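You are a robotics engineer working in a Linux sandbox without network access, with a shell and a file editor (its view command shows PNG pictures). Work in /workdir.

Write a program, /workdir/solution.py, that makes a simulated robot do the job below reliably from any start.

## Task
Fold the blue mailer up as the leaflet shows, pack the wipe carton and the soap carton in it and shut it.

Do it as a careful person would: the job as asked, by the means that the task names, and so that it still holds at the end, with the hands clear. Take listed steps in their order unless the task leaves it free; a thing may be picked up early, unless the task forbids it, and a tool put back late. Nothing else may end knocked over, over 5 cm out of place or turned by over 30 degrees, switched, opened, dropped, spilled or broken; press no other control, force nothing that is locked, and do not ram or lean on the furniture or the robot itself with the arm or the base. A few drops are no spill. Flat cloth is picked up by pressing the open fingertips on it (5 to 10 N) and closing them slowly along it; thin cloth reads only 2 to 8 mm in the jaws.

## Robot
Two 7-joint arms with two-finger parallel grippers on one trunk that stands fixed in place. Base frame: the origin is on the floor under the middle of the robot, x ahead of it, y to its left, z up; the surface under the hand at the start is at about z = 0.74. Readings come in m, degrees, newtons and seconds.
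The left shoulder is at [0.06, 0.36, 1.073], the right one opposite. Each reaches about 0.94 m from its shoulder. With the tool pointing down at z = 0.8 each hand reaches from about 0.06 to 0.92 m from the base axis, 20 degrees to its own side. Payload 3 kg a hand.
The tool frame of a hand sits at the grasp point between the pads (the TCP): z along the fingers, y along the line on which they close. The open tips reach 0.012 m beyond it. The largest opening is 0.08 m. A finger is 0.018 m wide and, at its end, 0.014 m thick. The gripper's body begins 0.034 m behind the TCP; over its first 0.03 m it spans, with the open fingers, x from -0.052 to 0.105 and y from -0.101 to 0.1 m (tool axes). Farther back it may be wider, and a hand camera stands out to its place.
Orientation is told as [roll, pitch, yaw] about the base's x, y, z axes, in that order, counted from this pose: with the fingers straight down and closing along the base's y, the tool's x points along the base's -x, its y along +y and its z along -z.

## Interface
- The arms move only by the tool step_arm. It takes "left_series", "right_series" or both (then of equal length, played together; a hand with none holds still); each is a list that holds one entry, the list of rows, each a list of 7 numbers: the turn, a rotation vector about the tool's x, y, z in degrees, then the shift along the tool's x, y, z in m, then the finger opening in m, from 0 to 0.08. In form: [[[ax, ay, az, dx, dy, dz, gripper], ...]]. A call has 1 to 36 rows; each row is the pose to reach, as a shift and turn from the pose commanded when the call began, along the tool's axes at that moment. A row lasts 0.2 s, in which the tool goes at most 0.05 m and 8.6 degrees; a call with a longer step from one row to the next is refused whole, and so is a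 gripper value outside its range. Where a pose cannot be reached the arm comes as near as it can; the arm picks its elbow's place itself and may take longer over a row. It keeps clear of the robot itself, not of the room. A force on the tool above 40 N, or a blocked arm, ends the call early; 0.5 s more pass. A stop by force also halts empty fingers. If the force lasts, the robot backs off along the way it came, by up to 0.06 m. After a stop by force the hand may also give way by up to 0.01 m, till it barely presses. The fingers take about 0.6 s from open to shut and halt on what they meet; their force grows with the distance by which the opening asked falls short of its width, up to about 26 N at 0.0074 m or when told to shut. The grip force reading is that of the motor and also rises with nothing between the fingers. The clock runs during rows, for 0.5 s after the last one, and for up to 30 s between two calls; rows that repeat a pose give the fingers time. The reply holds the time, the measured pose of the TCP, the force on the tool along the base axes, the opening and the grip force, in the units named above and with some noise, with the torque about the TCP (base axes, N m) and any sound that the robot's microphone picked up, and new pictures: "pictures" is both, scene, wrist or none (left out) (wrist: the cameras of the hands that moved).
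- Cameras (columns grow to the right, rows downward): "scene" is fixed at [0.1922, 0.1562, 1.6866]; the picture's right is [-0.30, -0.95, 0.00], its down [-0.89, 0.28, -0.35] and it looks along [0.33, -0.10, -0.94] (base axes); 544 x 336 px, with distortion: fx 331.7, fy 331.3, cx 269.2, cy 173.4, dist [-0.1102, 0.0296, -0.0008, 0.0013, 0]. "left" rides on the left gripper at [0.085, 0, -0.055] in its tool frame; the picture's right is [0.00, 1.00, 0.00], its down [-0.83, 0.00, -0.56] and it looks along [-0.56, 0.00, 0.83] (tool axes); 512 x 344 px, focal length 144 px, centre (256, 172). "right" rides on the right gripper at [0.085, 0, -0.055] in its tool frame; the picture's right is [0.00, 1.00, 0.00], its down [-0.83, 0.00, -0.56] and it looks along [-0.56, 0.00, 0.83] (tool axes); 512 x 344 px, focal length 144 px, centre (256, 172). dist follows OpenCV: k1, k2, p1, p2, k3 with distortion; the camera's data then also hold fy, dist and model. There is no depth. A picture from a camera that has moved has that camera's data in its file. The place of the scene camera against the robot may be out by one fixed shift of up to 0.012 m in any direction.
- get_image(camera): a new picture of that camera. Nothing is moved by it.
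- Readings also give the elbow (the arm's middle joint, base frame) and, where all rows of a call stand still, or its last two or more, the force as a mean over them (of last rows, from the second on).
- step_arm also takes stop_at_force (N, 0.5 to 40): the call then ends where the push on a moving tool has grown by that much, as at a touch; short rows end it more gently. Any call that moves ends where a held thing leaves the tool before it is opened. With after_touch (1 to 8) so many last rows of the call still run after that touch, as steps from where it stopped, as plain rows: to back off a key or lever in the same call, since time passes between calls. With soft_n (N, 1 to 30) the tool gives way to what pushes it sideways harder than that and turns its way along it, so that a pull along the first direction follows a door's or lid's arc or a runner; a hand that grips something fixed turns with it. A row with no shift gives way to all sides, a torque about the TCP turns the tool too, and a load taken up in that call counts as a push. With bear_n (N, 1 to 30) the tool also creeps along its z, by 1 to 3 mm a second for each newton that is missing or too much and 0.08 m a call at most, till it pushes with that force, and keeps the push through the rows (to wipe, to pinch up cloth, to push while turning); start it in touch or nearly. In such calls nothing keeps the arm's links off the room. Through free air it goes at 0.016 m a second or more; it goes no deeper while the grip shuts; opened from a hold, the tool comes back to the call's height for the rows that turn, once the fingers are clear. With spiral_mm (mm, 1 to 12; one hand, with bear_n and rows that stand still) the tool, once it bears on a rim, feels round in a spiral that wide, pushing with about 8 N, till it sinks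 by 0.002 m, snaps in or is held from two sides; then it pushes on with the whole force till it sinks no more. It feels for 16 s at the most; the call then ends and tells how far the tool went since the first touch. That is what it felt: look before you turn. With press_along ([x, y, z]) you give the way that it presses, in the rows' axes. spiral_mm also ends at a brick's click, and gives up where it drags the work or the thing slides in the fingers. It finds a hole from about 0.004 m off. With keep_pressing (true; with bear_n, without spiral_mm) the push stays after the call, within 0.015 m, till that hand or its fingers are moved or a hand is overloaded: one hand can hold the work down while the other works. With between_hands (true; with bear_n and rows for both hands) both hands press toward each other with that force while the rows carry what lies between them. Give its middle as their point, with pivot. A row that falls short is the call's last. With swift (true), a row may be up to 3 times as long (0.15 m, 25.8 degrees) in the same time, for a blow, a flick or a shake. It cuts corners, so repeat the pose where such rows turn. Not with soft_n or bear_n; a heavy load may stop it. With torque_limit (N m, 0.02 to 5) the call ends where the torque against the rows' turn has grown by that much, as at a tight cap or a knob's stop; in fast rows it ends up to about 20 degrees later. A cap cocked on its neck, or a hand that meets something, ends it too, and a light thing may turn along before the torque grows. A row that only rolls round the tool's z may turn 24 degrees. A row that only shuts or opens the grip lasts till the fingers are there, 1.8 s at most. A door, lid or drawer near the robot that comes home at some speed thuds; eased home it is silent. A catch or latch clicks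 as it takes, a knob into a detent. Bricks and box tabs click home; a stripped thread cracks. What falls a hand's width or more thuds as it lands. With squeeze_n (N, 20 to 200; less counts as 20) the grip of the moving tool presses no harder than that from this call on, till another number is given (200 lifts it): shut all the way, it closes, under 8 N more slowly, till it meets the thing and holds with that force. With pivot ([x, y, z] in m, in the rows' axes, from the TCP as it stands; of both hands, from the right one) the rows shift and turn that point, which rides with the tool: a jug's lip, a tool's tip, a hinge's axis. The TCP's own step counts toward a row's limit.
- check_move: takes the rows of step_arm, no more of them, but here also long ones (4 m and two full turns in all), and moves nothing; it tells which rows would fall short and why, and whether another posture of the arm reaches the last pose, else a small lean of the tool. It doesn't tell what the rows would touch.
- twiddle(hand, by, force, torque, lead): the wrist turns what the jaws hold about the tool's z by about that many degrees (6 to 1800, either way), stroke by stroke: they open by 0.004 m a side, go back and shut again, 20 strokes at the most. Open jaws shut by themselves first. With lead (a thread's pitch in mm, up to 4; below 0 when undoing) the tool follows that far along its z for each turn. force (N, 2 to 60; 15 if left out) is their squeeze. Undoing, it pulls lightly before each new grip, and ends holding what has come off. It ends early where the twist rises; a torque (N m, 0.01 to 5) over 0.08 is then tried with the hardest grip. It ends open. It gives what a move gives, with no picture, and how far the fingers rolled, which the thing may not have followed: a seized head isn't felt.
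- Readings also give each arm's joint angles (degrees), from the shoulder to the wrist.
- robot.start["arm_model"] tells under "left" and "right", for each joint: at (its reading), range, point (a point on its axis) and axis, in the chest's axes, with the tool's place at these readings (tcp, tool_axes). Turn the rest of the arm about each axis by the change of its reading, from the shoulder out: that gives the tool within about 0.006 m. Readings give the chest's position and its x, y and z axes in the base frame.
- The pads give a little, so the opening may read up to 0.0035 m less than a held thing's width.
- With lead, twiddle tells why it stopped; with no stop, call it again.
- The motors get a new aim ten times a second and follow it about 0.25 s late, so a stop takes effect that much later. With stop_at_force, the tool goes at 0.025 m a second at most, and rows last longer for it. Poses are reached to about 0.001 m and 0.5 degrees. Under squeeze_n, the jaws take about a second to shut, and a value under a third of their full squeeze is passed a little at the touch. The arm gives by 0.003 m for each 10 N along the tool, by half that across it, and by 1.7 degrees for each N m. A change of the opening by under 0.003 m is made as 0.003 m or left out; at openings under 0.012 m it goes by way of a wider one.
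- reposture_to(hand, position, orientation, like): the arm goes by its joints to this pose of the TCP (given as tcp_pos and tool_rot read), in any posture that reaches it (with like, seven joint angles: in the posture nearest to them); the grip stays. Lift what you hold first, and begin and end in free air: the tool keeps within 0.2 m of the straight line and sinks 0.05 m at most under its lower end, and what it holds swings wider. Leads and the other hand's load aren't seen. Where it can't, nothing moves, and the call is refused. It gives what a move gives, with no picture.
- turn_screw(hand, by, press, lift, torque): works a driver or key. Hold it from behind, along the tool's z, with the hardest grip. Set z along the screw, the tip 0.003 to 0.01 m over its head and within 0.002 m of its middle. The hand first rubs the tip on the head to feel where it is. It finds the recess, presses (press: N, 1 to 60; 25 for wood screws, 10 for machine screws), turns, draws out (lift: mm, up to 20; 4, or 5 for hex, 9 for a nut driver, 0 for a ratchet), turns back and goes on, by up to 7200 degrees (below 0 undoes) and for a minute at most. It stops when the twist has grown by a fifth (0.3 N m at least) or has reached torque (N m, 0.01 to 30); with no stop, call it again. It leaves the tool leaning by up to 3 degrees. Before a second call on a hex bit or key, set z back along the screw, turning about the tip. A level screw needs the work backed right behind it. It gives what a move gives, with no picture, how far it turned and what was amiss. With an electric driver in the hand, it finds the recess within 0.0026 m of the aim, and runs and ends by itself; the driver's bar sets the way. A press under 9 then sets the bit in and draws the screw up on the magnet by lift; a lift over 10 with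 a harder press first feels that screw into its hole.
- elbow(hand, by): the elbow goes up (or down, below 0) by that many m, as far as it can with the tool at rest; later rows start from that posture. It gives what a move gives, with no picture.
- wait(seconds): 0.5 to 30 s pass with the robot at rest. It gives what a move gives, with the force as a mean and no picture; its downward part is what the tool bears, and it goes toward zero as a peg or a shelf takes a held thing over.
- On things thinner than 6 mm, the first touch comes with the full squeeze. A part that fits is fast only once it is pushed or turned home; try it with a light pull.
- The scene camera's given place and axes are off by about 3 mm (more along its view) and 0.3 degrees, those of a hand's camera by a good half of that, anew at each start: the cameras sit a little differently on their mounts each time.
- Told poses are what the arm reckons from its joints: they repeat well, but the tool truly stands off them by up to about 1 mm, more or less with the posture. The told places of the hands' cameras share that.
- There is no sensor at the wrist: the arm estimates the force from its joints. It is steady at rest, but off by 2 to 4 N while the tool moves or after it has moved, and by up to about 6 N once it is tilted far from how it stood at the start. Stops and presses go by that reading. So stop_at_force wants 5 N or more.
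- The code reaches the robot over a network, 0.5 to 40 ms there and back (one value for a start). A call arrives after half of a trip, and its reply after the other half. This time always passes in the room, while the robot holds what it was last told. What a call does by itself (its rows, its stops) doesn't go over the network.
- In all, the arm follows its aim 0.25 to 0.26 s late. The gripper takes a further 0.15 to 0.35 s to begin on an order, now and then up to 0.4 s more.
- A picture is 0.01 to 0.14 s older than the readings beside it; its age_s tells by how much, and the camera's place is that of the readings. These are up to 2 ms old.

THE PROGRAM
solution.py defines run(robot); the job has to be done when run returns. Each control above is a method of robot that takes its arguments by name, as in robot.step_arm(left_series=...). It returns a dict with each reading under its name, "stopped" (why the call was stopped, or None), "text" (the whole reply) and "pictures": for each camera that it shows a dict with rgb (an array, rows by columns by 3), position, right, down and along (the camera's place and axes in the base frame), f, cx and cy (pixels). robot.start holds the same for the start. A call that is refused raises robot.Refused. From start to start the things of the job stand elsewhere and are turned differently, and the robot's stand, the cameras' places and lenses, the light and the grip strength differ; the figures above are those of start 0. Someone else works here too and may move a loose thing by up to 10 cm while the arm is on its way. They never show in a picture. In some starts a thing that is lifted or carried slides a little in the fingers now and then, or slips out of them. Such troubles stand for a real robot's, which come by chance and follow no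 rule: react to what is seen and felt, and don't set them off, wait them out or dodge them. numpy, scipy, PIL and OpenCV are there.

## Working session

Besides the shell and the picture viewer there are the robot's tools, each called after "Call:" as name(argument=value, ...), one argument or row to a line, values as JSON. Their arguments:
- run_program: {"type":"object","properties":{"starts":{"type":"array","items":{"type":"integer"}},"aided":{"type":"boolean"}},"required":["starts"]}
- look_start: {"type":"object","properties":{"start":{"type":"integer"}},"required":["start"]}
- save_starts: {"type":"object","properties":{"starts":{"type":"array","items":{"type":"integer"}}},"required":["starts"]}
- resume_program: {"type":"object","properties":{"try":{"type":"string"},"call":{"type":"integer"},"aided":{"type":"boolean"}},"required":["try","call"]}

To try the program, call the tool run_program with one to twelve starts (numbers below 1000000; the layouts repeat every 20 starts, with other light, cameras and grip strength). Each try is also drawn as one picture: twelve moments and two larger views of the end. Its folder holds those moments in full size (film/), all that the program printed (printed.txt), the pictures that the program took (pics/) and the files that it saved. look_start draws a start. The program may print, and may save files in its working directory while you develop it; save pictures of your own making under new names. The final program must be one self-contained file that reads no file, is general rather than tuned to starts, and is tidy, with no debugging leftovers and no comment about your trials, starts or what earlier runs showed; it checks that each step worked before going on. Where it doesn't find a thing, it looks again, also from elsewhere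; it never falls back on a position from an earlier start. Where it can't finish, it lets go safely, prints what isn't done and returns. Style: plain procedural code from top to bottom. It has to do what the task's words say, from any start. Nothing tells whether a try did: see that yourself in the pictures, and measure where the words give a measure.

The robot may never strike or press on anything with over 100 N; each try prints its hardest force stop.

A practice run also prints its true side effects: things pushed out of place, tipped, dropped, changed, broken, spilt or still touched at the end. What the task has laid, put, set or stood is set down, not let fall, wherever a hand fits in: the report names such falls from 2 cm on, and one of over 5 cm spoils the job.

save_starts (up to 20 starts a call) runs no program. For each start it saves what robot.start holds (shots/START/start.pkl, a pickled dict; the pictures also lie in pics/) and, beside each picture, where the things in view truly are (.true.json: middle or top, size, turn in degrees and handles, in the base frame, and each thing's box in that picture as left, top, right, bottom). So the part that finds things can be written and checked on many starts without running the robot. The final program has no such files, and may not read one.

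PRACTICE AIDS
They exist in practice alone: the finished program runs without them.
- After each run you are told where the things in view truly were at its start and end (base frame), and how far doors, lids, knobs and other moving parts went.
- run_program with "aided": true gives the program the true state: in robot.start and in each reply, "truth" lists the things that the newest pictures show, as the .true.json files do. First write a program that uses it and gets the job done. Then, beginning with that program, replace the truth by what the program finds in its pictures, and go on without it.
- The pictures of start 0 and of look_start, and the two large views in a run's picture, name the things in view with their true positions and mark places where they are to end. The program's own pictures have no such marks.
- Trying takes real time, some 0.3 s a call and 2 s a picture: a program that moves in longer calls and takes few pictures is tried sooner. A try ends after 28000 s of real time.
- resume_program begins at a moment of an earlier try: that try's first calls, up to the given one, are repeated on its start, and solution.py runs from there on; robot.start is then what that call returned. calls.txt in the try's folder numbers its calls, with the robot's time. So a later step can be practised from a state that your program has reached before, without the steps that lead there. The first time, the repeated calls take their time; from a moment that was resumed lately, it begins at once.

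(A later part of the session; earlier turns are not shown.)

```bash
cd /workdir && cat core.py main.py dev.py
```

```text
# ---------------------------------------------------------------- moving

def hands_of(side):
    """The hand that works on this side of the mailer, and the one that holds the mailer meanwhile."""
    return HANDS if side > 0 else HANDS[::-1]


def measured(hand):
    """The TCP and the tool's axes as last read."""
    return 1000 * np.array(S["last"][hand + "_tcp_pos"]), turn("xyz", S["last"][hand + "_tool_rot"]) @ DOWN


def opening(hand):
    return 1000 * S["last"][hand + "_width"]


def pose(point, heading=0, lean=0, roll=0, gap=0, at=(0, 0, 0), side=1, step=40):
    """TCP, tool axes, opening and way per row that put the point `at` of the fingertips on `point` of the mailer's frame.

    At heading 0 the hand's camera is on the robot's side; lean tilts the hand toward its camera."""
    axes = S["axes"] @ turn("ZYX", [side * heading, -lean, side * roll]) @ DOWN
    place = S["origin"] + S["axes"] @ (np.array(point, float) * [1, side, 1])
    return place - axes @ [at[0], side * at[1], TIP - at[2]], axes, gap, step


def route(points, side, gap=0, step=8):
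    """Poses from rows of u, v, z, heading, lean and roll."""
    return [pose(p[:3], *p[3:], gap=gap, side=side, step=step) for p in points]


def dwell(poses, seconds):
    return poses + poses[-1:] * int(5 * seconds)


def above(where, way=80):
    return where[0] + [0, 0, way], where[1], where[2], 40


def back_off(hand, way=80):
    """The pose reached by drawing the hand straight back from where it is."""
    place, axes, gap = S[hand]
    return place - way * axes[:, 2], axes, gap, 25


def pushing(hand, where, force):
    """The pose `where`, aimed so far beyond a touch that the arm's give makes this force (in the mailer's axes)."""
    outward = (where[0] - [60, 360 if hand == "left" else -360, 0]) * [1, 1, 0]
    outward /= np.linalg.norm(outward)
    force = S["axes"] @ force
    give = force * [0.43, 0.43, 0.38] + 0.13 * (outward * force[2] + np.array([0, 0, outward @ force]))
    return (where[0] + give, *where[1:])


def attitude(hand, axes):
    """Heading, pitch and roll of a tool, with the heading inside the range of that hand's wrist."""
    angles = Rot.from_matrix(axes @ DOWN).as_euler("ZYX", degrees=True)
    middle = -85 if hand == "left" else 90
    angles[0] = (angles[0] - middle + 180) % 360 + middle - 180
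    return angles


def rows_through(hand, poses, start, most=8.3):
    place, angles = start[0], attitude(hand, start[1])
    rows = []
    for goal, axes, gap, step in poses:
        change = attitude(hand, axes) - angles
        samples = Rot.from_euler("ZYX", angles + np.linspace(0, 1, 21)[:, None] * change, degrees=True)
        swing = 20 * np.degrees((samples[:-1].inv() * samples[1:]).magnitude().max())
        count = int(np.ceil(max(1, np.linalg.norm(goal - place) / step - 1e-6, swing / most)))
        for part in np.arange(1, count + 1) / count:
            rows.append((place + (goal - place) * part, turn("ZYX", angles + change * part) @ DOWN, gap))
        place, angles = goal, angles + change
    return rows


def series(hand, rows):
    place, axes = S[hand][:2]
    return [[np.r_[Rot.from_matrix(axes.T @ a).as_rotvec(degrees=True), axes.T @ (p - place) / 1000, gap / 1000].tolist()
             for p, a, gap in rows]]


def move(paths, jolts=3):
    """Take each hand through its poses. After a jolt go on gently; a lasting stop is trouble."""
    rows = {hand: rows_through(hand, paths.get(hand, []), S[hand]) or [S[hand]] for hand in HANDS}
    count = max(map(len, rows.values()))
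    rows = {hand: r + r[-1:] * (count - len(r)) for hand, r in rows.items()}
    for first in range(0, count, 36):
        reply = S["last"] = S["robot"].step_arm(**{hand + "_series": series(hand, rows[hand][first:first + 36]) for hand in paths})
        S["clicks"] += (reply.get("heard") or "").count("click")
        stop = re.search(r"row (\d+)", reply["stopped"] or "")
        reached = min(first + (int(stop[1]) if stop else 36), count) - 1
        for hand in HANDS:
            S[hand] = rows[hand][reached]
            if reply["stopped"] or hand + " hand out of reach" in reply["text"]:
                S[hand] = (*measured(hand), S[hand][2])
        if reply["stopped"]:
            expect(jolts and not re.search("blocked|other arm", reply["stopped"]), reply["stopped"])
            move({hand: [(*rows[hand][reached], 2)] + [(*row, 15) for row in rows[hand][reached:]] for hand in HANDS}, jolts - 1)
            return


def parked(hand):
    """The pose beside the mailer from which a hand's camera sees it, kept clear of the shoulder."""
    place, *rest = pose((-20, 250, 160), -90, gap=80, side=1 if hand == "left" else -1, step=45)
    place[0] = max(place[0], 400)
    return place, *rest


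def park(height=0):
    move({hand: [above(parked(hand), height)] for hand in HANDS})


def get_clear():
    """Let go of whatever the hands hold and take them up and away from the mailer."""
    move({hand: [(*measured(hand), min(opening(hand) + 20, 80), 2)] for hand in HANDS})
    for hand in HANDS:
        back = back_off(hand, 50)
        move({hand: [back, above(back, max(S["table"] + 290 - back[0][2], 0)), above(parked(hand), 120)]})


# ---------------------------------------------------------------- postures of the arms

def arm(hand, joints):
    """For these joint angles: the TCP, the tool's axes, the Jacobian, and points in elbow, forearm and wrist."""
    model = S["robot"].start["arm_model"][hand]
    axes, shift = np.array(S["last"]["chest axes"]).T, np.array(S["last"]["chest position"])
    points, ways = [], []
    for point, way, change in zip(np.array(model["point"]), np.array(model["axis"]), np.radians(joints - model["at"])):
        points.append(axes @ point + shift)
        ways.append(axes @ way)
        spin = cv2.Rodrigues(way * change)[0]
        axes, shift = axes @ spin, shift + axes @ (point - spin @ point)
    tcp = axes @ model["tcp"] + shift
    jacobian = np.hstack([np.cross(ways, tcp - points), ways]).T
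    bulk = [points[3], (points[3] + points[5]) / 2, points[5], points[5] + ways[5] * (-0.08 if hand == "left" else 0.08), points[6]]
    return 1000 * tcp, axes @ np.array(model["tool_axes"]).T, jacobian, 1000 * np.array(bulk)


def follow(hand, joints, place, axes, rounds=2):
    """The joint angles that the arm takes on as its tool goes to a pose nearby."""
    for _ in range(rounds):
        tcp, tool, jacobian, _ = arm(hand, joints)
        error = np.r_[(place - tcp) / 1000, cv2.Rodrigues(axes @ tool.T)[0].ravel()]
        change = np.degrees(jacobian.T @ np.linalg.solve(jacobian @ jacobian.T + 1e-5 * np.eye(6), error))
        joints = joints + change / max(1, np.abs(change).max() / 30)
    return joints


def rehearse(hand, joints, poses, others):
    """How much room an arm keeps, on its way through these poses, from its limits, the lid and the other arm."""
    low, high = np.array(S["robot"].start["arm_model"][hand]["range"]).T
    rooms, trail = [], []
    lid_axes, lid_shift = panel_frames(S["angles"])["lid"]
    for place, axes, _ in rows_through(hand, [(*p[:3], 90) for p in poses], arm(hand, joints)[:2], 16):
        joints = follow(hand, joints, place, axes)
        bulk = arm(hand, joints)[3]
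        lid = np.abs(((bulk[:4] - S["origin"]) @ S["axes"] - lid_shift) @ lid_axes - [200, 0, 10]) - [105, 125, 20]
        rooms.append(min(2 * np.min([joints - low, high - joints]), joints[3] - 30, joints[5] + 13,
                         (bulk[0, 1] if hand == "left" else -bulk[0, 1]) / 6, (bulk[0, 2] - 1050) / 3,
                         np.hypot(bulk[2:4, 0] - 60, np.abs(bulk[2:4, 1]) - 360).min() / 2 - 80,
                         np.linalg.norm(np.maximum(lid, 0), axis=1).min() - 55,
                         np.linalg.norm(bulk[:4, None] - others, axis=2).min(initial=999) / 2 - 60))
        trail.append(bulk)
    return min(rooms) + 0.1 * np.mean(rooms), np.vstack(trail)


def choose_postures(paths):
    """The room that the parked arms can keep on these paths, and the joint angles that each has to take on first."""
    others, rooms, postures = np.zeros((0, 3)), [], {}
    for hand, poses in paths.items():
        rest = parked(hand)
        high = above(rest, 150)
        room, trail = rehearse(hand, np.array(S["last"][hand + "_joint angles"]), poses + [rest], others)
        for swing in range(-45, 76, 15) if room < 22 else ():
            guess = np.array([-70 * np.sign(swing), abs(swing), 90 * np.sign(swing), 140, -swing, 50, swing - 75.0])
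            joints = follow(hand, guess, *high[:2], 8)
            result = rehearse(hand, joints, [high, rest] + poses + [rest], others)
            if result[0] > room + 2:
                postures[hand], (room, trail) = joints, result
        rooms.append(room)
        others = trail
    return min(rooms), postures


def get_ready(paths):
    """Where the way through these poses needs it, swing an arm's elbow round, high above the table."""
    for hand, joints in choose_postures(paths)[1].items():
        high = above(parked(hand), 150)
        move({hand: [high]})
        S["last"] = S["robot"].reposture_to(hand=hand, position=(high[0] / 1000).tolist(), like=joints.tolist(),
                                            orientation=Rot.from_matrix(high[1] @ DOWN).as_euler("xyz", degrees=True).tolist())
        move({hand: [parked(hand)]})


# ---------------------------------------------------------------- the job

def find_mailer():
    """Find the flat blank, and let it show how the cameras sit."""
    early = [view_of(camera, picture) for camera, picture in S["robot"].start["pictures"].items()]
    set_box(450, 50, 0)
    search_mailer(early, range(-180, 180, 30))
    if fit_mailer(early, {})[2] < 0.4:
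        set_box(450, 50, 0)
    first = S["origin"]
    look()
    S["table views"] = S["views"] + early
    calibrate(S["table views"] if np.linalg.norm(S["origin"] - first) < 8 else S["views"])


def both(angles, mark):
    return {name + mark: angle for name, angle in angles.items()}


EARS = {"front ear": 85, "back ear": 85}
WALL = {"outer": 90, "top": 90, "inner": 90}
# What to do, how, the angles that it leaves, and the least angles by which it counts as done.
STEPS = [
    ("raise the front wall", raise_front_wall, (), {"front": 32}, {"front": 14}),
    ("crease the front wall", crease_front_wall, (), {"front": 84, "front ear+": 0, "front ear-": 0}, {"front": 72}),
    ("raise the back wall", raise_back_wall, (), {"back": 45, "lid": 0, "tuck": 0}, {"back": 25}),
    ("centre the mailer", centre_mailer, (), {}, {}),
    ("crease the back wall", crease_back_wall, (), {"back": 75}, {"back": 66}),
    ("fold the left ears", fold_ears, (1,), both(EARS, "+"), {"front ear+": 45, "back ear+": 45}),
    ("fold the right ears", fold_ears, (-1,), both(EARS, "-"), {"front ear-": 45, "back ear-": 45}),
    ("roll the right wall", roll_side_wall, (-1,), both(WALL, "-") | {"front": 90, "back": 89}, {"outer-": 78, "inner-": 45}),
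    ("roll the left wall", roll_side_wall, (1,), both(WALL, "+"), {"outer+": 78, "inner+": 45}),
    ("pack the wipe carton", pack, ("wipe carton", 34), {}, {}),
    ("pack the soap carton", pack, ("soap carton", -34), {}, {}),
    ("centre the packed mailer", centre_mailer, (), {}, {}),
    ("bend the tuck flap", bend_tuck, (), {"tuck": 91}, {"tuck": 60}),
    ("bend the left wing", bend_wing, (1,), {"wing+": 90}, {"wing+": 60}),
    ("bend the right wing", bend_wing, (-1,), {"wing-": 90}, {"wing-": 60}),
    ("shut the lid", shut_lid, (), {"lid": 90}, {"lid": 84}),
]


def carry_out(what, step, arguments, angles, least):
    """Do a step and look whether it worked; try again if it did not."""
    for _ in range(4):
        went_well = True
        try:
            step(*arguments)
        except (Trouble, S["robot"].Refused) as trouble:
            print(f"Trying to {what}: {trouble}")
            went_well = False
            get_clear()
        look(angles)
        if step is pack:
            went_well = is_packed(arguments[0], S["views"])
        elif least:
            went_well = all(S["seen"][name] >= angle for name, angle in least.items())
        if went_well:
            S["angles"] = S["angles"] | angles
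            return
    raise Trouble("it did not work in four tries")


def run(robot):
    S.update(robot=robot, last=robot.start, table=740.0, angles={}, clicks=0, errors=dict.fromkeys(CAMERAS, np.zeros(6)))
    for hand in HANDS:
        S[hand] = (*measured(hand), 80)
    left = list(STEPS)
    try:
        find_mailer()
        while left:
            carry_out(*left[0])
            left.pop(0)
        print("The mailer is folded, packed and shut.")
    except (Trouble, robot.Refused) as trouble:
        print(f"Stopped: {trouble}. Not done: {', '.join(step[0] for step in left)}.")


# ---------------- development aids
import pickle, sys, time
np.set_printoptions(precision=1, suppress=True, linewidth=200)
TR = {}; LOG = []; N = [0]; STATES = {}; RESUME = None; UNTIL = 99
SHORT={'front':'fw','back':'bw','lid':'l','tuck':'tf'}
for m,n in (('+','l'),('-','r')):
    for a,b in (('front ear','fe'),('back ear','be'),('outer','ow'),('top','wt'),('inner','iw'),('wing','lw')): SHORT[a+m]=n+b
def note(r):
    for t in r.get('truth', []):
        n = t['name']
        if 'now' in t: TR[''.join(w[0] for w in n.split()[2:])] = t['now']
        else: TR[n] = t
class Spy:
    def __init__(s, robot): s.r = robot; s.start = robot.start; s.Refused = robot.Refused
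    def __getattr__(s, name):
        def call(**k):
            N[0] += 1
            r = getattr(s.r, name)(**k); note(r)
            f = sys._getframe(1); w = []
            while f and f.f_code.co_name != 'carry_out': w.append(f.f_code.co_name + ':%d' % f.f_lineno); f = f.f_back
            if name != 'get_image':
                LOG.append(dict(n=N[0], name=name, k=k, w=w, r={k: v for k, v in r.items() if k != 'pictures'}, c={h: S[h] for h in HANDS}, o=S['origin'], a=S['axes'], tr=dict(TR)))
                extra = [l for l in r['text'].splitlines() if not l.startswith(('t:', 'left_', 'right_', 'chest', 'left joints', 'right joints', 'pictures', 'stops so', 'truth'))]
                if extra: print(' !%d' % N[0], ' '.join(extra).replace('(the readings are from after the stop)','').replace('the force on the tool passed its limit','F').replace('; the commanded pose is now the measured one','')[:130])
            return r
        return call
_look, _carry, _run, _find = look, carry_out, run, find_mailer
def look(hoped=None):
    _look(hoped); o = []
    if 'blue mailer' in TR:
        t = TR['blue mailer']; o += ['e', np.r_[S['origin'][:2], S['heading']] - [*(1000*np.array(t['centre'][:2])), t['yaw']+90]]
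    print('  ', np.round(np.r_[S['origin'][:2], S['heading']]).astype(int), *o, *['%s %.0f/%.0f' % (SHORT[k], S['seen'][k], TR.get(SHORT[k], np.nan)) for k in hoped or {}], 'q%.2f' % fit_mailer(S['views'], S['seen'])[2], 'c%d' % len(S['cartons']))
def carry_out(what, *a):
    i = [s[0] for s in ALL].index(what)
    STATES[i] = dict(call=N[0], step=i, box=[*map(float, S['origin'][:2]), float(S['heading'])], angles=S['angles'], errors={k: v.tolist() for k, v in S['errors'].items()})
    if i >= UNTIL: raise SystemError
    print('%d %s @%d t%.0f' % (i, what.replace(' the', ''), N[0], S['last']['t']), end='')
    _carry(what, *a)
def find_mailer():
    if not RESUME: return _find()
    N[0] = RESUME['call']; S['angles'] = RESUME['angles']; S['errors'] = {k: np.array(v) for k, v in RESUME['errors'].items()}; set_box(*RESUME['box'])
    look(); S['table views'] = S['views']
ALL = list(STEPS)
def run(robot):
    robot.start.setdefault('arm_model', {'left': {'at': [9.05, 0.97, 6.12, 127.7, -0.14, 51.32, 15.28], 'range': [[-164.0, 164.0], [-99.0, 99.0], [-164.0, 164.0], [6.0, 174.0], [-164.0, 164.0], [-33.0, 179.0], [-209.0, 119.0]], 'point': [[0.06, 0.36, 0.0], [0.06, 0.36, 0.0], [0.0653, 0.3592, 0.316], [0.1449, 0.3376, 0.3146], [0.484, 0.2453, 0.1391], [0.484, 0.2453, 0.1391], [0.5689, 0.2222, 0.0321]], 'axis': [[0.0, 0.0, -1.0], [0.1573, 0.9875, 0.0], [-0.0168, 0.0027, -0.9999], [0.2616, 0.9652, -0.0018], [-0.7533, 0.2054, 0.6247], [0.2631, 0.9648, 0.0001], [-0.0003, 0.0, 1.0]], 'slides': [False, False, False, False, False, False, False], 'tcp': [0.5689, 0.2222, -0.0679], 'tool_axes': [[-1.0, -0.0005, -0.0003], [-0.0005, 1.0, 0.0], [0.0003, 0.0, -1.0]]}, 'right': {'at': [5.62, -0.67, 4.88, 119.41, 0.06, 61.19, 10.48], 'range': [[-164.0, 164.0], [-99.0, 99.0], [-164.0, 164.0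], [6.0, 174.0], [-164.0, 164.0], [-33.0, 179.0], [-209.0, 119.0]], 'point': [[0.06, -0.36, 0.0], [0.06, -0.36, 0.0], [0.0563, -0.3604, 0.316], [0.1374, -0.3453, 0.3169], [0.5075, -0.2768, 0.2046], [0.5075, -0.2768, 0.2046], [0.5941, -0.2608, 0.0977]], 'axis': [[0.0, 0.0, 1.0], [-0.098, 0.9952, 0.0], [-0.0116, -0.0011, 0.9999], [-0.1823, 0.9832, -0.001], [0.8621, 0.1594, -0.481], [-0.1818, 0.9833, -0.0001], [0.001, 0.0001, -1.0]], 'slides': [False, False, False, False, False, False, False], 'tcp': [0.5943, -0.2608, -0.0023], 'tool_axes': [[-1.0, 0.0001, -0.001], [0.0, 1.0, 0.0001], [0.001, 0.0001, -1.0]]}})
    if RESUME: del STEPS[:RESUME['step']]
    note(robot.start)
    try: _run(Spy(robot))
    except SystemError: pass
    finally: pickle.dump((LOG, STATES), open('log.pkl', 'wb'))
```

```bash
cd /workdir && cat steps.py
```

```text
# ---------------------------------------------------------------- handling card

def corner(across, along, height, gap):
    """A point on one of the four outer edges of the pair of fingers, `height` back from their tips."""
    return across * (8.8 + 0.05 * height), along * (gap / 2 + 14 + 0.34 * height), height


def sweep(plan, first, last, side=1, step=6):
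    """Poses that keep a finger against the outside of a panel, from one stage of a plan to another.

    A row of the plan's keys holds the stage, the creases' angles, the touched point of the blank, its height on the
    finger, and the hand's heading, lean and roll. If the plan names no corner of the fingers, the nearest one touches."""
    keys = np.array(plan["keys"], float)
    poses = []
    for stage in np.linspace(first, last, int(abs(last - first) / 4) + 2):
        *angles, u, v, height, heading, lean, roll = [np.interp(stage, keys[:, 0], k) for k in keys.T[1:]]
        axes, shift = panel_frames(dict(zip(plan["creases"], angles)))[plan["creases"][-1]]
        if "corner" in plan:
            at, off = corner(*plan["corner"], height, plan["gap"]), 0
        else:
            at, off = (0, 0, 0), np.abs(axes[:, 2] @ turn("ZYX", [heading, -lean, roll])) @ corner(1, 1, 0, plan["gap"])
        poses.append(pose(axes @ [u, v, -1.5 - off] + shift, heading, lean, roll, plan["gap"], at, side, step))
    return poses


def gripping(angles, point, way, gap, side, back=0, camera=-90):
    """The pose with this point of the tuck flap between the fingers, which point `way` on the flat blank."""
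    axes, shift = panel_frames(angles)["tuck"]
    tool = axes @ turn("ZYZ", [way, 90, camera])
    heading, pitch, roll = Rot.from_matrix(tool @ DOWN).as_euler("ZYX", degrees=True)
    return pose(axes @ [*point, 0] + shift - back * tool[:, 2], heading, -pitch, roll, gap, side=side, step=22)


def feel_height(hand, touching):
    """Go on a little past a pose that should just touch, and correct the height of the mailer's frame by what is felt."""
    move({hand: [touching, (touching[0] - [0, 0, 2.2], *touching[1:3], 0.55)]})
    error = measured(hand)[0][2] - touching[0][2]
    expect(-1.8 < error < 2.6, "the surface is not where it was seen")
    S["origin"] = S["origin"] + [0, 0, error]


def pressing(side, spot, height=3.0, step=0.7):
    """The holding hand's pose with its fingertips on a spot (u, v, heading, lean, gap) of flat card."""
    u, v, heading, lean, gap = spot
    return pose((u, v, height), heading, lean, 0, gap, (8.8, 0, 0), -side, step)


def press_down(side, spot, force):
    holder = hands_of(side)[1]
    move({holder: [pressing(side, spot, 100, 40), pressing(side, spot, 16, 30), pressing(side, spot, 5, 3)]})
    feel_height(holder, pressing(side, spot))
    move({holder: [pushing(holder, pressing(side, spot), f) for f in ((0, 0, 0.6 * force[2]), force)]})


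def let_go(side, spot):
    worker, holder = hands_of(side)
    move({worker: [back_off(worker)], holder: [pressing(side, spot, step=2), pressing(side, spot, 110, 30)]})


def flap_paths(plan, spot, side, stage):
    """The ways of both hands while one raises a flap and the other presses on a spot."""
    poses, held = sweep(plan, plan["keys"][0][0], stage, side), pressing(side, spot)
    return dict(zip(hands_of(side), ([above(poses[0]), *poses[::3], above(poses[len(poses) // 2])], [above(held), held, above(held)])))


def edge_push(plan, side):
    """The heading of a hand that stands square to a plan's edge, and the force with which it pushes on that edge."""
    face = plan["corner"][0]
    heading = plan["keys"][0][-3] + face * np.degrees(2.6 / (plan["gap"] + 28))
    return heading, -face * plan["push"] * turn("z", side * heading)[:, 0]


def raise_flap(plan, side, stage):
    """Get a finger behind the edge of a flap that lies on the table, and raise the flap to a stage of its plan.

    One corner of the fingertips lifts the edge by friction while the other stays down; then that one takes over."""
    hand = hands_of(side)[0]
    first, *_, u, v, _, start, _, roll = plan["keys"][0]
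    face, gap, span = plan["corner"][0], plan["gap"], plan["gap"] + 28
    square, force = edge_push(plan, side)
    across, along = turn("z", square).T[:2]

    def at(out, z, tilt=-1.0, step=1.0):
        point = np.array([u, v, z]) + span * along + face * out * across
        return pose(point, 2 * square - start, 2 * face, tilt, gap, corner(face, 1, 0, gap), side, step)

    move({hand: [at(8, 90, step=40), at(8, 14, step=30), at(8, 2.5, step=4)]})
    feel_height(hand, at(8, 0, step=0.6))
    move({hand: [at(8, 1), at(6, 0.4), at(2, 0.4)]})
    inward = S["axes"] @ force / plan["push"]
    for out in np.arange(0.5, -9, -1.5):
        move({hand: [at(out, 0.4, step=0.75)]})
        lag = (S[hand][0] - measured(hand)[0]) @ inward
        if lag > 1.7:
            break
    expect(lag > 1.7, "the flap's edge is not where it was seen")
    S["origin"] = S["origin"] - (out + lag) * inward

    move({hand: [pushing(hand, at(0, 0.4, step=0.6), force)]})
    move({hand: [pushing(hand, at(0, 0.8 + span * np.sin(np.radians(roll)), roll, 0.8), force + [0, 0, 1.5])]})
    move({hand: [pushing(hand, sweep(plan, first, first, side, 0.5)[0], force)]})
    poses = sweep(plan, first, 40, side)
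    fading = np.interp(np.linspace(0, 1, len(poses)), [0.4, 1], [1, 0.3])
    move({hand: [pushing(hand, p, force * f) for p, f in zip(poses, fading)] + sweep(plan, 40, stage, side)})


def slide_mailer(x, y, heading):
    """Take the mailer by its front wall and slide it to this place on the table."""
    side = 1 if S["heading"] + S["origin"][1] / 5 > 0 else -1
    (hand, idle), slant = hands_of(side), np.clip(90 - S["seen"]["front"], 0, 15)

    def at(z, gap, step):
        return pose((-64 - z * np.radians(slant), 35, z), -90, 0, -slant, gap, side=side, step=step)

    here = (*S["origin"][:2], S["heading"])
    set_box(x, y, heading)
    there = at(35, 0, 10)
    set_box(*here)
    get_ready({hand: [at(110, 50, 40), at(35, 0, 20), there]})
    move({hand: [at(110, 50, 40), at(35, 50, 20)], idle: [above(parked(idle), 110)]})
    move({hand: [at(35, 0, 20)]})
    expect(1 < opening(hand) < 6, "the front wall is not between the fingers")
    set_box(x, y, heading)
    move({hand: [there], idle: [above(parked(idle), 110)]})
    move({hand: [at(35, 50, 20)]})
    move({hand: [at(110, 50, 30)]})


def centre_mailer():
    """Slide the mailer to where both arms reach it well, as far as the table and the cartons leave room."""
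    here = np.r_[S["origin"][:2], S["heading"]]
    reach = 110 if "outer+" in S["angles"] else 240
    card = np.array(list(product((-66, 0, 66), np.linspace(-reach, reach, 17), [0])))
    fingers = np.array([*product((-40, 0, 40), (-reach - 18, reach + 18), [0]), (-90, -100, 0), (-90, 100, 0)])

    def placed(points, place):
        return points @ turn("z", place[2]).T + [*place[:2], S["table"]]

    def cost(place):
        on_table = np.max([sample(view, view["masks"]["table"], placed(fingers, place)) for view in S["table views"]], axis=0)
        on_way = np.vstack([placed(card, p) for p in np.linspace(here, place, 6)[1:]])
        return (np.sum(((place - [445, 0, 0]) / [25, 35, 5]) ** 2) + 6 * np.sum(on_table < 0.5)
                + max(15 - room_from_cartons(np.vstack([on_way, placed(fingers, place)])), 0))

    goal = min(np.array(list(product(range(395, 520, 10), range(-60, 91, 15), range(-12, 13, 4))), float), key=cost)
    if cost(here) > cost(goal) + 0.7:
        slide_mailer(*goal)


# ---------------------------------------------------------------- front and back wall

BACK_WALL = dict(creases=["back", "lid", "wing+"], corner=(1, -1), gap=0, push=6, keys=[
    (2, 1.8, 0, 0, 241.2, 107, 4.5, 15, 0, 11),
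    (10, 7, 4, 0, 241.2, 107, 4.5, 10, -5, 5),
    (25, 20, 9, 0, 241.2, 107, 5, -15, 0, -8),
    (45, 40, 10, 3, 237, 119, 10, -60, 22, -10),
    (65, 60, 10, 4, 234, 127, 18, -80, 35, -5),
    (105, 100, 10, 4, 234, 127, 18, -80, 35, 0)])
FRONT_CREASE = dict(creases=["front"], corner=(1, -1), gap=30, keys=[
    (12, 12, -126.8, 29, 9, -180, 0, 0),
    (90, 90, -126.8, 29, 13, -180, 0, 0),
    (90.1, 90.1, -114, 29, 0, -180, 0, 0),
    (160, 160, -114, 29, 0, -180, 0, 0)])
BACK_CREASE = dict(creases=["back", "lid", "tuck"], corner=(1, -1), gap=30, keys=[
    (20, 20, 0, 0, 315, -29, 22, 0, 0, 0),
    (45, 45, 0, 0, 309, -29, 22, 0, 0, 0),
    (82, 82, 9, 2, 309, -29, 22, 0, 0, 0),
    (82.1, 82.1, 9, 2, 287, -29, 0, 0, 0, 0),
    (150, 150, 11, 2, 287, -29, 0, 0, 5, 0)])


def raise_front_wall():
    """Lift the front wall off the table, at the end that lies farther from the table's edge."""
    def plan_and_spot(side):
        v = 50 * side * (1 if S["heading"] < 0 else -1)
        keys = [(angle, angle, -126.8, v + 29, 5.5, *hand) for angle, *hand in (
            (6, -182.6, 0, 6.4), (14, -182.6, -9, 3), (30, -181, -9, 0), (45, -180, 0, 0), (62, -180, 0, 0))]
        return dict(creases=["front"], corner=(1, -1), gap=30, push=9.5, keys=keys), (50, -v, -180, 21, 60)

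    side = max((1, -1), key=lambda side: choose_postures(flap_paths(*plan_and_spot(side), side, 58))[0])
    plan, spot = plan_and_spot(side)
    get_ready(flap_paths(plan, spot, side, 58))
    press_down(side, spot, -0.5 * edge_push(plan, side)[1] - [0, 0, 23])
    raise_flap(plan, side, 58)
    worker = hands_of(side)[0]
    move({worker: dwell(sweep(plan, 58, 58, side), 2.5) + [(S[worker][0] - S["axes"] @ [28, 0, 15], *S[worker][1:], 5)]})
    let_go(side, spot)


def crease(plan, name, side, most, way_in):
    """Fold a raised wall far over, so that it stays standing."""
    worker, holder = hands_of(side)
    spot, first = (0, 205, -90, 8, 75), max(S["seen"][name] - 9, plan["keys"][0][0])
    place, *rest = sweep(plan, first, first, side, 25)[0]
    start = (place + S["axes"][:, 0] * 6 * PANELS[name][2][0], *rest)
    way_in = way_in + [above(start, 70), start]
    get_ready({worker: way_in + sweep(plan, first, most, side)[::3], holder: [pressing(side, spot)]})
    press_down(side, spot, (0, 0, -21))
    move({worker: way_in + dwell(sweep(plan, first, most, side, 18), 5) + sweep(plan, most, 64, side, 18)})
    let_go(side, spot)


def crease_front_wall():
    crease(FRONT_CREASE, "front", 1 if S["heading"] > 0 else -1, 149, [])


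def raise_back_wall():
    """Lift the back wall with the lid, by the edge of a wing that no carton lies against."""
    spot = (-35, 0, 0, 3, 75)

    def room(side):
        fingers = sweep(BACK_WALL, 2, 2, side)[0][0]
        return min(choose_postures(flap_paths(BACK_WALL, spot, side, 96))[0], 3 * (room_from_cartons(fingers[None]) - 36))

    side = max((-1, 1), key=room)
    get_ready(flap_paths(BACK_WALL, spot, side, 96))
    press_down(side, spot, -0.5 * edge_push(BACK_WALL, side)[1] - [0, 0, 23])
    raise_flap(BACK_WALL, side, 96)
    move({hands_of(side)[0]: dwell(sweep(BACK_WALL, 96, 96, side), 3.5) + sweep(BACK_WALL, 96, 45, side, 14)})
    let_go(side, spot)


def crease_back_wall():
    side = 1 if S["origin"][1] + 4 * S["heading"] > 20 else -1
    crease(BACK_CREASE, "back", side, 138, route([(120, 200, 230, -30)], side, 30, 40))


# ---------------------------------------------------------------- ears and side walls

BACK_EAR = [(52, 215, 50, -88, 15, 0), (49, 141, 22, -83, 24, -4), (13, 142, 26, -75, 21, -6), (-2, 113, 29, -49, 12, -2),
            (-4, 76, 32, -24, 2, -2), (7, 46, 30, -8, 2, -2), (18, 19, 29, -11, 4, -5)]
FRONT_EAR = [(-95, 145, 80, -25, 5, 0), (-95, 141, 18, -25, 13, 0), (-64, 149, 18, -25, 16, -3), (-43, 146, 21, -25, 12, -10),
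             (-20, 126, 27, -25, 5, -11), (-12, 103, 26, -22, 0, -6), (-24, 72, 22, -12, -9, -4)]
SIDE_WALL = dict(creases=["outer+", "top+", "inner+"], corner=(-1, -1), gap=0, push=6, keys=[
    (3, 3, 0.3, 0.3, -14, 235, 4.5, -84.7, 0, 11),
    (12, 9, 3, 3, -14, 235, 4.5, -84.7, 12, 4),
    (25, 19, 6, 6, -14, 235, 5, -90, 18, 0),
    (45, 39, 6, 6, -14, 235, 8, -90, 15, 0),
    (60, 54, 6, 6, -14, 235, 18, -90, 10, 0)])


def fold_ears(side):
    """Fold the back ear and then the front ear of one side in."""
    worker, holder = hands_of(side)
    spot = (0, 185 if side > 0 else 170, -90, 14, 75)
    back, front = route(BACK_EAR, side, 80), route(FRONT_EAR, side)
    get_ready({worker: back + front, holder: [pressing(side, spot)]})
    press_down(side, spot, (0, 0, -16))
    move({worker: route(BACK_EAR[:1], side, 80, 35) + dwell(back[1:], 4.5)})
    move({worker: route(BACK_EAR[5:3:-1] + [(-8, 90, 34, -20, 3, -2)], side, 80, 12) + route([(-20, 100, 90, -10, 3, -2)], side, 80, 25)
          + route(FRONT_EAR[:2], side, 0, 20)})
    move({worker: dwell(front[2:], 4.5) + route(FRONT_EAR[5:3:-1] + [(-20, 150, 30, 0, 0, -10)], side, step=12)})
    let_go(side, spot)


def roll_side_wall(side):
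    """Raise a side flap, roll its inner wall down over the ears and press its tabs into their slots.

    The other hand holds the front wall, and then, while no side wall does so yet, it keeps the back wall upright."""
    worker, holder = hands_of(side)
    first = not {"outer+", "outer-"} & set(S["angles"])
    slant = S["seen"]["back"] + 0.7 * S["seen"]["lid"]

    def on_front(z=40, gap=0, step=20):
        return pose((-64, 58, z), -90, 18, 0, gap, side=-side, step=step)

    def on_tuck(wall, gap, back=0, bend=0):
        return gripping(dict(back=wall, lid=bend, tuck=bend), (280, 60), 215, gap, -side, back)

    over = route([(0, 150, 103, -45, 3), (-4, 112, 106, 0, 2), (-6, 92, 103, 0, 2)], side) + route([(-6, 95, 96, 0, 2)], side, 25)
    down = route([(-6, 88, 80, 0, 2), (-6, 85, 70, 0, 2), (-6, 85, 26, 0, 2)], side, 44, 3.4)
    get_ready({worker: sweep(SIDE_WALL, 3, 60, side)[::3] + over + down, holder: [on_front()]})
    move({holder: [on_front(100, 60, 40), on_front(40, 60)]})
    move({holder: [on_front()]})
    expect(1 < opening(holder) < 6, "the front wall is not between the fingers")
    move({holder: [pushing(holder, on_front(step=1), -0.5 * edge_push(SIDE_WALL, side)[1] - [0, 0, 10])]})
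    raise_flap(SIDE_WALL, side, 60)
    move({worker: dwell(over, 2), holder: [on_front(step=1)]})
    if first:
        for poses in ([on_front(40, 60)], [on_front(100, 60), on_tuck(slant, 80, 70)], [on_tuck(slant, 80)], [on_tuck(slant, 0)]):
            move({holder: poses})
        move({holder: [on_tuck(90, 0, 0, 3)]})
    move({worker: down})
    if not first:
        move({holder: [on_front(40, 50)]})
    S["clicks"] = 0
    lock_side_wall(side)
    if first:
        move({holder: [on_tuck(90, 60, 0, 2)]})
    move({holder: [back_off(holder)]})


def lock_side_wall(side):
    """Close the fingers on the doubled wall and press it down with the palm."""
    hand = hands_of(side)[0]

    def astride(z, gap, step=3):
        return route([(-6, min(99.6, 106.5 - gap / 2), z, 0, 2)], side, gap, step)

    move({hand: dwell([p for gap in (36, 29, 25, 21, 17, 13, 9) for p in dwell(astride(26, gap), 0.4)], 1)})
    for gap in (9, 24):
        move({hand: astride(26, gap)})
        move({hand: dwell(astride(12.5, gap, 1), 1.5)})
        move({hand: astride(26, gap)})
    move({hand: astride(110, 24, 25)})


# ---------------------------------------------------------------- packing

def find_carton(name):
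    """Where a carton lies. If the last look missed it, look from higher up and from above each side of the table."""
    for side, place in product((1, -1), ((-20, 250, 290), (120, 300, 290), (-20, 380, 290))):
        if name not in S["cartons"]:
            hand = hands_of(side)[0]
            move({hand: [above(parked(hand), 130), pose(place, -45, gap=80, side=side)]})
            spot = spot_carton(name, [photo(hand), photo("scene")])
            move({hand: [above(parked(hand), 130), parked(hand)]})
            if spot is not None:
                S["cartons"][name] = spot
    expect(name in S["cartons"], f"the {name} cannot be found")
    return S["cartons"][name]


def over_carton(spot, side):
    """The u, v and heading, mirrored for that side, of a hand that takes a carton across its width."""
    u, v = in_box_frame(*spot[:2])
    return u, side * v, (side * (spot[2] - S["heading"]) + 150) % 180 - 150


def room_wanted(u, v, heading):
    """How far the mailer has to go aside for a hand to come down here."""
    hand = np.array([(0, y) for y in range(-90, 91, 30)] + [(-90, 0), (-45, 0), (35, 0)]) @ turn("z", heading)[:2, :2].T + [u, v]
    card = np.array([(64, y) for y in range(0, 151, 15)] + [(x, 105) for x in range(-66, 67, 22)])
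    return next(way for way in range(0, 999, 10) if np.linalg.norm(hand[:, None] + [0, way] - card, axis=2).min() > 42)


def pack(name, slot):
    """Lay a carton lengthwise in the mailer, `slot` to the left of its middle and against the back wall."""
    spot = find_carton(name)
    side = 1 if in_box_frame(*spot[:2])[1] > 0 else -1
    hand = hands_of(side)[0]
    length, width, _ = CARTONS[name]
    way = room_wanted(*over_carton(spot, side))
    if way:
        slide_mailer(*(S["origin"] - side * (way + 15) * S["axes"][:, 1])[:2], S["heading"])
        look()

    def at(z, gap, step):
        u, v, heading = over_carton(spot, side)
        return pose((u, v, z), heading, gap=gap, side=side, step=step)

    def round_lid(z, gap, step):
        u, v, heading = over_carton(spot, side)
        return pose((u, max(v, 275), z), heading, gap=gap, side=side, step=step)

    def in_slot(u, z, gap, step):
        return pose((u, side * slot, z), 0, 3, gap=gap, side=side, step=step)

    gate = pose((-28, 275, 90), 0, 3, side=side, step=25)
    get_ready({hand: [round_lid(130, 80, 40), at(6, 80, 20), gate, in_slot(0, 23, 0, 6)]})
    move({hand: [round_lid(130, 80, 40)]})
    for height in (110, 60):
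        move({hand: [at(height, 80, 30)]})
        spot = spot_carton(name, [photo(hand)])
        expect(spot is not None and not room_wanted(*over_carton(spot, side)), f"the {name} is no longer where it was")
    move({hand: [at(45, 80, 20), at(6, 80, 10)]}, jolts=0)
    move({hand: [at(6, 0, 20)]})
    for poses in ([at(40, 0, 15)], [round_lid(45, 0, 25), gate], [in_slot(-18, 90, 0, 25)]):
        move({hand: poses}, jolts=0)
        expect(abs(opening(hand) - width) < 6, f"the {name} is not in the hand")
    u = min(61 - length / 2, 6)
    move({hand: [in_slot(u - 6, 82, 0, 6), in_slot(u + 4, 82, 0, 3), in_slot(u, 82, 0, 3)]}, jolts=0)
    photo(hand)  # DEV
    move({hand: [in_slot(u, 23, 0, 6)]}, jolts=0)
    move({hand: [in_slot(u, 23, width + 9, 6)]})
    move({hand: [in_slot(-5, 100, width + 9, 25), pose((-25, 120, 140), 0, 3, gap=width + 9, side=side, step=25)]})


# ---------------------------------------------------------------- the lid

TUCK = dict(creases=["back", "tuck"], gap=0, keys=[
    (20, 89, 20, 300, 64, 0, -5, -10, -60),
    (60, 89, 60, 296, 64, 0, 5, -15, -60),
    (100, 89, 100, 300, 64, 0, 20, -15, -62),
    (135, 89, 135, 293, 68, 0, 29, -17, -66),
    (165, 89, 165, 294, 70, 0, 35, -17, -70)])
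WING = dict(creases=["back", "wing+"], gap=0, keys=[
    (-25, 89, -25, 178, 130, 0, -112, 72, 0),
    (30, 89, 30, 178, 133, 0, -100, 72, 0),
    (80, 89, 80, 178, 130, 0, -90, 74, 0),
    (100, 89, 100, 178, 148, 0, -90, 76, 0),
    (160, 89, 160, 178, 138, 0, -95, 80, 0)])
# Rows of the lid's angle, the hand's roll and its opening.
LID = [(0, 0, 80), (15, 12, 80), (30, 20, 80), (54, 10, 80), (54, 10, 47), (68, 24, 47), (68, 24, 75), (78, 10, 75), (89, 0, 75)]


def bearing(side, v, z=63.8, step=1):
    """The holding hand's pose with its open fingertips on top of the front wall."""
    return pose((-65, v, z), 0, 15, 0, 80, side=-side, step=step)


def bear_on_front(side, v):
    holder = hands_of(side)[1]
    move({holder: route([(-90, 200, 130, -60, 5)], -side, 80, 40) + [bearing(side, v, 110, 40), bearing(side, v, 68, 15)]})
    move({holder: [pushing(holder, bearing(side, v), (0, 0, -19))]})
    expect(measured(holder)[0][2] - S[holder][0][2] > 3, "the front wall is not under the fingers")


def leave_front(side, v):
    move({hands_of(side)[1]: [bearing(side, v, step=2), bearing(side, v, 110, 20)] + route([(-90, 200, 130, -60, 5)], -side, 80, 40)})


def bend_tuck():
    """Turn the tuck flap forward between the fingers, then push it on down."""
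    def at(angle, gap, back=0):
        return gripping(dict(back=89, tuck=angle), (290, 64), 245, gap, 1, back, 90)

    way_in = route([(-60, 240, 240, -20, 0, -20), (20, 200, 290, 20, -35, -50)], 1, 60, 40)
    get_ready({"left": way_in + [at(0, 60, 60), at(0, 0), at(45, 0), at(85, 0)] + sweep(TUCK, 20, 157)[::3], "right": [bearing(1, 35)]})
    move({"left": way_in + [at(0, 60, 60)]})
    bear_on_front(1, 35)
    if S["seen"]["tuck"] < 30:
        move({"left": [at(0, 60)]})
        move({"left": [at(0, 0)]})
        move({"left": dwell([at(angle, 0) for angle in range(5, 90, 5)], 1)})
        move({"left": [at(75, 40)]})
        move({"left": [at(60, 40, 55)]})
    move({"left": [above(at(45, 0, 55), 30)] + sweep(TUCK, 20, 24, 1, 25)})
    move({"left": dwell(sweep(TUCK, 24, 157), 5) + sweep(TUCK, 157, 70, 1, 12)})
    move({"left": [back_off("left", 110), way_in[0]]})
    leave_front(1, 35)


def bend_wing(side):
    worker, holder = hands_of(side)
    way_in = route([(40, 240, 150, -100, 45), (110, 185, 125, -112, 72)], side, 0, 35)
    get_ready({worker: way_in + sweep(WING, -25, 157, side)[::3], holder: [bearing(side, 20)]})
    move({worker: way_in})
    bear_on_front(side, 20)
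    move({worker: dwell(sweep(WING, -25, 157, side, 12), 5) + sweep(WING, 157, 100, side, 12)})
    move({worker: [back_off(worker, 110)]})
    leave_front(side, 20)


def shut_lid():
    """With the fingers astride the lid's end, bring it down, squeeze the tuck flap in past the front wall and press it home."""
    def at(angle, roll, gap, step=8):
        axes, shift = panel_frames(dict(back=90.5, lid=angle))["lid"]
        return pose(axes @ [205, 10, -1.5] + shift, -90, 0, roll, gap, (0, gap / 2, 0), 1, step)

    first = np.clip(S["seen"]["lid"], 0, 54) if S["seen"]["lid"] > 15 else 0
    keys = [(first, np.interp(first, *np.transpose(LID[:4])[:2]), 80)] + [key for key in LID if key[0] >= first]
    place, *rest = at(*keys[0], 15)
    astride = (place + S["axes"] @ [7, 0, 9], *rest)
    way_in = route([(10, 150, 230, -90)], 1, 80, 40) + [above(astride, 78), astride]
    get_ready({"left": way_in + [at(*key) for key in keys]})
    move({"left": way_in + [at(*keys[0], 2)]})
    for start, end in zip(keys, keys[1:]):
        move({"left": [at(*key) for key in np.linspace(start, end, int(np.abs(np.subtract(start, end)).max() / 4) + 2)[1:]]})
    move({"left": dwell([at(94, 0, 75, 1)], 4) + [above(at(89, 0, 75), 100)]})
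```

```bash
cd /workdir && cat vision.py && cat lg.py && cat pr.sh
```

```text
# ---------------------------------------------------------------- seeing

def grown(mask, size):
    """A mask without its specks, made wider."""
    clean = cv2.morphologyEx(np.uint8(mask), cv2.MORPH_OPEN, np.ones((3, 3), np.uint8))
    return cv2.dilate(clean, np.ones((size, size), np.uint8)) > 0


def view_of(camera, picture):
    """A picture with masks of the things' colours, and points along the edges where blue card meets the table's wood."""
    rgb = cv2.GaussianBlur(np.float32(picture["rgb"]), (0, 0), 0.7) + 4
    if camera in HANDS:
        rgb = rgb[:int(picture["cy"] + 0.83 * picture["f"])]   # the other rows show the gripper's body
    red, green, blue = np.moveaxis(rgb, -1, 0)
    card = (blue > 1.55 * red) & (blue > 1.18 * green)
    wood = (red > 1.18 * blue) & (green > 1.05 * blue) & (red > 45)

    box = np.ones((7, 7), np.uint8)
    level = blue - red - (cv2.dilate(blue - red, box) + cv2.erode(blue - red, box)) / 2
    slope = np.stack(np.gradient(blue - red)[::-1], -1)
    steep = np.linalg.norm(slope, axis=-1)
    found = grown(card, 7) & grown(wood, 7) & (np.abs(level) < 0.5 * steep)
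    outward = (level[found] / steep[found] + MARGIN + 0.35) / steep[found]
    edge = np.argwhere(found)[:, ::-1] + 0.5 - outward[:, None] * slope[found]

    beside = wood & grown(card, 41)   # the wood beside the card tells the light and the colour cast
    red, green, blue = np.moveaxis(rgb / (np.median(rgb[beside], axis=0) if beside.any() else [130, 112, 84]), -1, 0)
    warm, cool = red / green, blue / green
    masks = {"table": card | (warm > 0.92) & (warm < 1.15) & (cool > 0.78) & (cool < 1.2),
             "wipe carton": (warm > 0.7) & (warm < 0.96) & (cool > 1.15) & (cool < 1.7) & (blue > 1.6),
             "soap carton": (warm > 1.05) & (cool > 1.3) & (blue > 0.6)}
    return dict(picture, camera=camera, edge=edge[::len(edge) // 400 + 1], masks=masks,
                inland=cv2.distanceTransform(np.uint8(wood), cv2.DIST_L2, 5))


def photo(camera):
    return view_of(camera, S["robot"].get_image(camera=camera)["pictures"][camera])


def project(view, points):
    """The pixels at which a camera, with its mounting error, sees these points of the base frame."""
    error = S["errors"][view["camera"]]
    seen = (points - 1000 * np.array(view["position"])) @ np.array([view["right"], view["down"], view["along"]]).T
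    seen = (seen - error[:3]) @ cv2.Rodrigues(np.radians(error[3:] / 10))[0]
    flat = seen[..., :2] / np.maximum(seen[..., 2:], 5)
    square = np.minimum((flat ** 2).sum(-1, keepdims=True), 2)
    k1, k2 = view.get("dist", (0, 0))[:2]
    return flat * (1 + k1 * square + k2 * square ** 2) * [view["f"], view.get("fy", view["f"])] + [view["cx"], view["cy"]]


def sample(view, image, points):
    """The values that one of a view's images has at these points of the base frame."""
    return map_coordinates(np.float32(image), np.moveaxis(project(view, points)[..., ::-1] - 0.5, -1, 0), float, order=1)


def slabs(place, angles):
    """The corners of every panel in the base frame."""
    axes = turn("z", place[2])
    return [(np.array([(*p, z) for p in PANELS[name][3] for z in (-1.5, 1.5)]) @ fold.T + shift) @ axes.T + [*place[:2], S["table"]]
            for name, (fold, shift) in panel_frames(angles).items()]


def misfit(views, solids):
    """How far each edge point lies outside the outline of these convex solids, in pixels."""
    misses = []
    for view in views:
        distances = []
        for corners in np.split(project(view, np.vstack(solids)), np.cumsum([len(s) for s in solids])[:-1]):
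            hull = corners[cv2.convexHull(np.float32(corners), returnPoints=False)[:, 0]]
            normals = (np.roll(hull, -1, 0) - hull)[:, ::-1] * [1, -1]
            normals /= np.linalg.norm(normals, axis=1, keepdims=True) + 1e-9
            distances.append((normals @ view["edge"].T - (normals * hull).sum(1, keepdims=True)).max(0))
        misses.append(np.min(distances, axis=0) - MARGIN)
    return np.concatenate(misses)


def settle(residuals, guess):
    """The values near a guess that leave the least residuals, stray edge points aside."""
    for scale in (5, 0.8):
        fit = least_squares(lambda x: residuals(guess + 10 * x), np.zeros(len(guess)), loss="cauchy", f_scale=scale, max_nfev=15, ftol=1e-3)
        guess = guess + 10 * fit.x
    return guess


def best_of(residuals, guesses, scale):
    return min(guesses, key=lambda guess: np.log1p((residuals(guess) / scale) ** 2).sum())


def search_mailer(views, turns):
    """Find the mailer anywhere near where it is thought to be."""
    views = [dict(view, edge=view["edge"][::4]) for view in views]

    def residuals(place):
        return misfit(views, slabs(place, S["angles"]))

    shifts = range(-120, 121, 40)
    places = [settle(residuals, best_of(residuals, np.r_[S["origin"][:2], S["heading"]] + list(product(shifts, shifts, [angle])), 10))
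              for angle in turns]
    x, y, heading = best_of(residuals, places, 2)
    set_box(x, y, (heading + 180) % 360 - 180)


def fit_mailer(views, likely, unsure=()):
    """The mailer's place and the angles of its creases that fit these views, and the share of edges that they explain."""
    names = list(dict.fromkeys([*unsure, *likely]))
    expected = np.array([likely.get(name, 0) for name in names], float)
    spread = np.array([120 if name in unsure else 20 for name in names])

    def residuals(values):
        solids = slabs(values[:3], dict(zip(names, values[3:])))
        on_wood = [np.maximum(sample(view, view["inland"], np.vstack(solids)) - 2.5, 0) for view in views]
        return np.concatenate([misfit(views, solids), *on_wood * 3, np.repeat((values[3:] - expected) / spread, 16)])

    values = settle(residuals, np.r_[S["origin"][:2], S["heading"], expected])
    for k in range(3, 3 + len(unsure)):
        values = best_of(residuals, [np.r_[values[:k], angle, values[k + 1:]] for angle in (values[k], *range(0, 100, 8))], 2)
    values = settle(residuals, values)
    angles = dict(zip(names, values[3:]))
    misses = misfit(views, slabs(values[:3], angles))
    return values[:3], angles, np.sum(np.abs(misses) < 1.5) / max(len(misses), 200)


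def calibrate(views):
    """Work out how the cameras sit on their mounts from views of the flat blank, and place the blank exactly."""
    spread = np.repeat([4, 4, 4, 4, 25, 8], 3)

    def residuals(values):
        S["errors"] = dict(zip(CAMERAS, values[3:].reshape(3, 6)))
        return np.r_[misfit(views, slabs(values[:3], {})), np.repeat(values[3:] / spread, 9)]

    values = settle(residuals, np.r_[S["origin"][:2], S["heading"], np.zeros(18)])
    S["errors"] = dict(zip(CAMERAS, values[3:].reshape(3, 6)))
    set_box(*values[:3])


def spot_carton(name, views):
    """The middle and the heading of a carton that lies on the table, or None if no view shows it whole."""
    *size, height = CARTONS[name]
    ticks = np.arange(-480, 480, 1.5)
    grid = np.stack(np.meshgrid(ticks, ticks, [height]), -1)[:, :, 0] + S["origin"]
    best, least = None, np.inf
    for view in views:
        top = grown(sample(view, view["masks"][name], grid) > 0.5, 1)
        for outline in cv2.findContours(np.uint8(top), cv2.RETR_EXTERNAL, cv2.CHAIN_APPROX_SIMPLE)[0]:
            outline = np.float32(grid[outline[:, 0, 1], outline[:, 0, 0], :2])
            middle, sides, heading = cv2.minAreaRect(outline)
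            if sides[0] < sides[1]:
                sides, heading = sides[::-1], heading + 90
            excess = np.subtract(sides, size)
            if excess.min() < -9 or excess.max() > 25 or cv2.contourArea(cv2.convexHull(outline)) < 0.85 * np.prod(sides):
                continue
            axes, middle = turn("z", heading), np.array([*middle, S["table"]])
            to_camera = (1000 * np.array(view["position"]) - middle) @ axes
            ring = [(a * (sides[0] / 2 + 22), b * (sides[1] / 2 + 22), height) for a, b in product((-1, 0, 1), repeat=2) if a or b]
            doubt = np.abs(excess).sum() + np.linalg.norm(to_camera) / 30
            if doubt < least and sample(view, view["masks"]["table"], middle + np.array(ring) @ axes.T).mean() > 0.35:
                flank = np.clip(excess + 1, 0, height * np.abs(to_camera[:2]) / to_camera[2]) * np.sign(to_camera[:2])
                best, least = np.r_[middle[:2] - axes[:2, :2] @ flank / 2, heading], doubt
    return best


def is_packed(name, views):
    """Whether a carton's colour shows on the floor of the mailer."""
    floor = np.array(list(product(range(-40, 41, 4), range(-72, 73, 4), [21]))) @ S["axes"].T + S["origin"]
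    return sum(sample(view, view["masks"][name], floor).mean() > 0.07 for view in views) >= 2


def room_from_cartons(points):
    """The least distance along the table from these points to a carton."""
    return min([np.linalg.norm(np.maximum(np.abs((points - [x, y, 0]) @ turn("z", heading)) - np.divide(CARTONS[name], 2), 0)[:, :2], axis=1).min()
                for name, (x, y, heading) in S["cartons"].items()], default=999)


def look(hoped=None):
    """Find the mailer and the cartons, from higher up if need be. `hoped` holds angles that a step was to leave."""
    hoped, before = hoped or {}, S["angles"]
    for height in (0, 100, 180):
        park(height)
        S["views"] = views = [photo(camera) for camera in CAMERAS]
        if height:
            search_mailer(views, range(-180, 180, 30) if not before else (-25, 0, 25))
            park()
        fits = [fit_mailer(views, angles, hoped) for angles in [before | hoped, before][:1 + bool(hoped)]]
        place, S["seen"], share = fits[0] if fits[0][2] > fits[-1][2] - 0.03 else fits[-1]
        if share > 0.6:
            set_box(*place)
            S["cartons"] = {name: spot for name in CARTONS if (spot := spot_carton(name, views)) is not None}
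            return
    raise Trouble("the mailer cannot be made out in the pictures")
"""lg.py RUN first last keys : per-call log"""
import pickle,sys,glob,numpy as np
from scipy.spatial.transform import Rotation as Rot
d=sorted(glob.glob('runs/%s*'%sys.argv[1]))[-1]; L=pickle.load(open(d+'/log.pkl','rb'))[0]; f=lambda v,p=0:','.join('%.*f'%(p,x) for x in v)
for e in L:
    if not int(sys.argv[2])<=e['n']<=int(sys.argv[3]): continue
    r=e['r']; A=e['a'].T; o=[e['n'],[w for w in e['w'] if not w.startswith('move')][0][-13:]]
    for h in('left','right'):
        if h+'_series' in e['k']:
            row=e['k'][h+'_series'][0][-1]; c=e['c'][h]; aim=c[0]+c[1]@row[3:6]*1000; p=1000*np.array(r[h+'_tcp_pos']); R=Rot.from_euler('xyz',r[h+'_tool_rot'],degrees=True).as_matrix()
            o+=[h[0].upper()+f(A@(p-12*R[:,2]-e['o'])),'e'+f(A@(p-aim),1),'F'+f(A@r[h+'_ft_force']),'w%.0f'%(1000*r[h+'_width'])]
    for k in sys.argv[4:]:
        n={'box':'blue mailer','wipe':'wipe carton','soap':'soap carton'}.get(k)
        if n and n in e['tr']: t=e['tr'][n]; o.append('%s %s %.0f t%s'%(k,f(A@(1000*np.array(t['centre'])-e['o'])),t['yaw']+90*(k=='box')-np.degrees(np.arctan2(A[0,1],A[0,0])),t.get('tilt')))
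        elif not n: o.append('%s=%s'%(k,e['tr'].get(k)))
    print(*o,r.get('heard') or '')
#!/bin/bash
# print the part of the newest printed.txt that the tool's reply cut off
f=$(ls -d runs/*/ | tail -1)printed.txt; head -c -${1:-1950} $f
```

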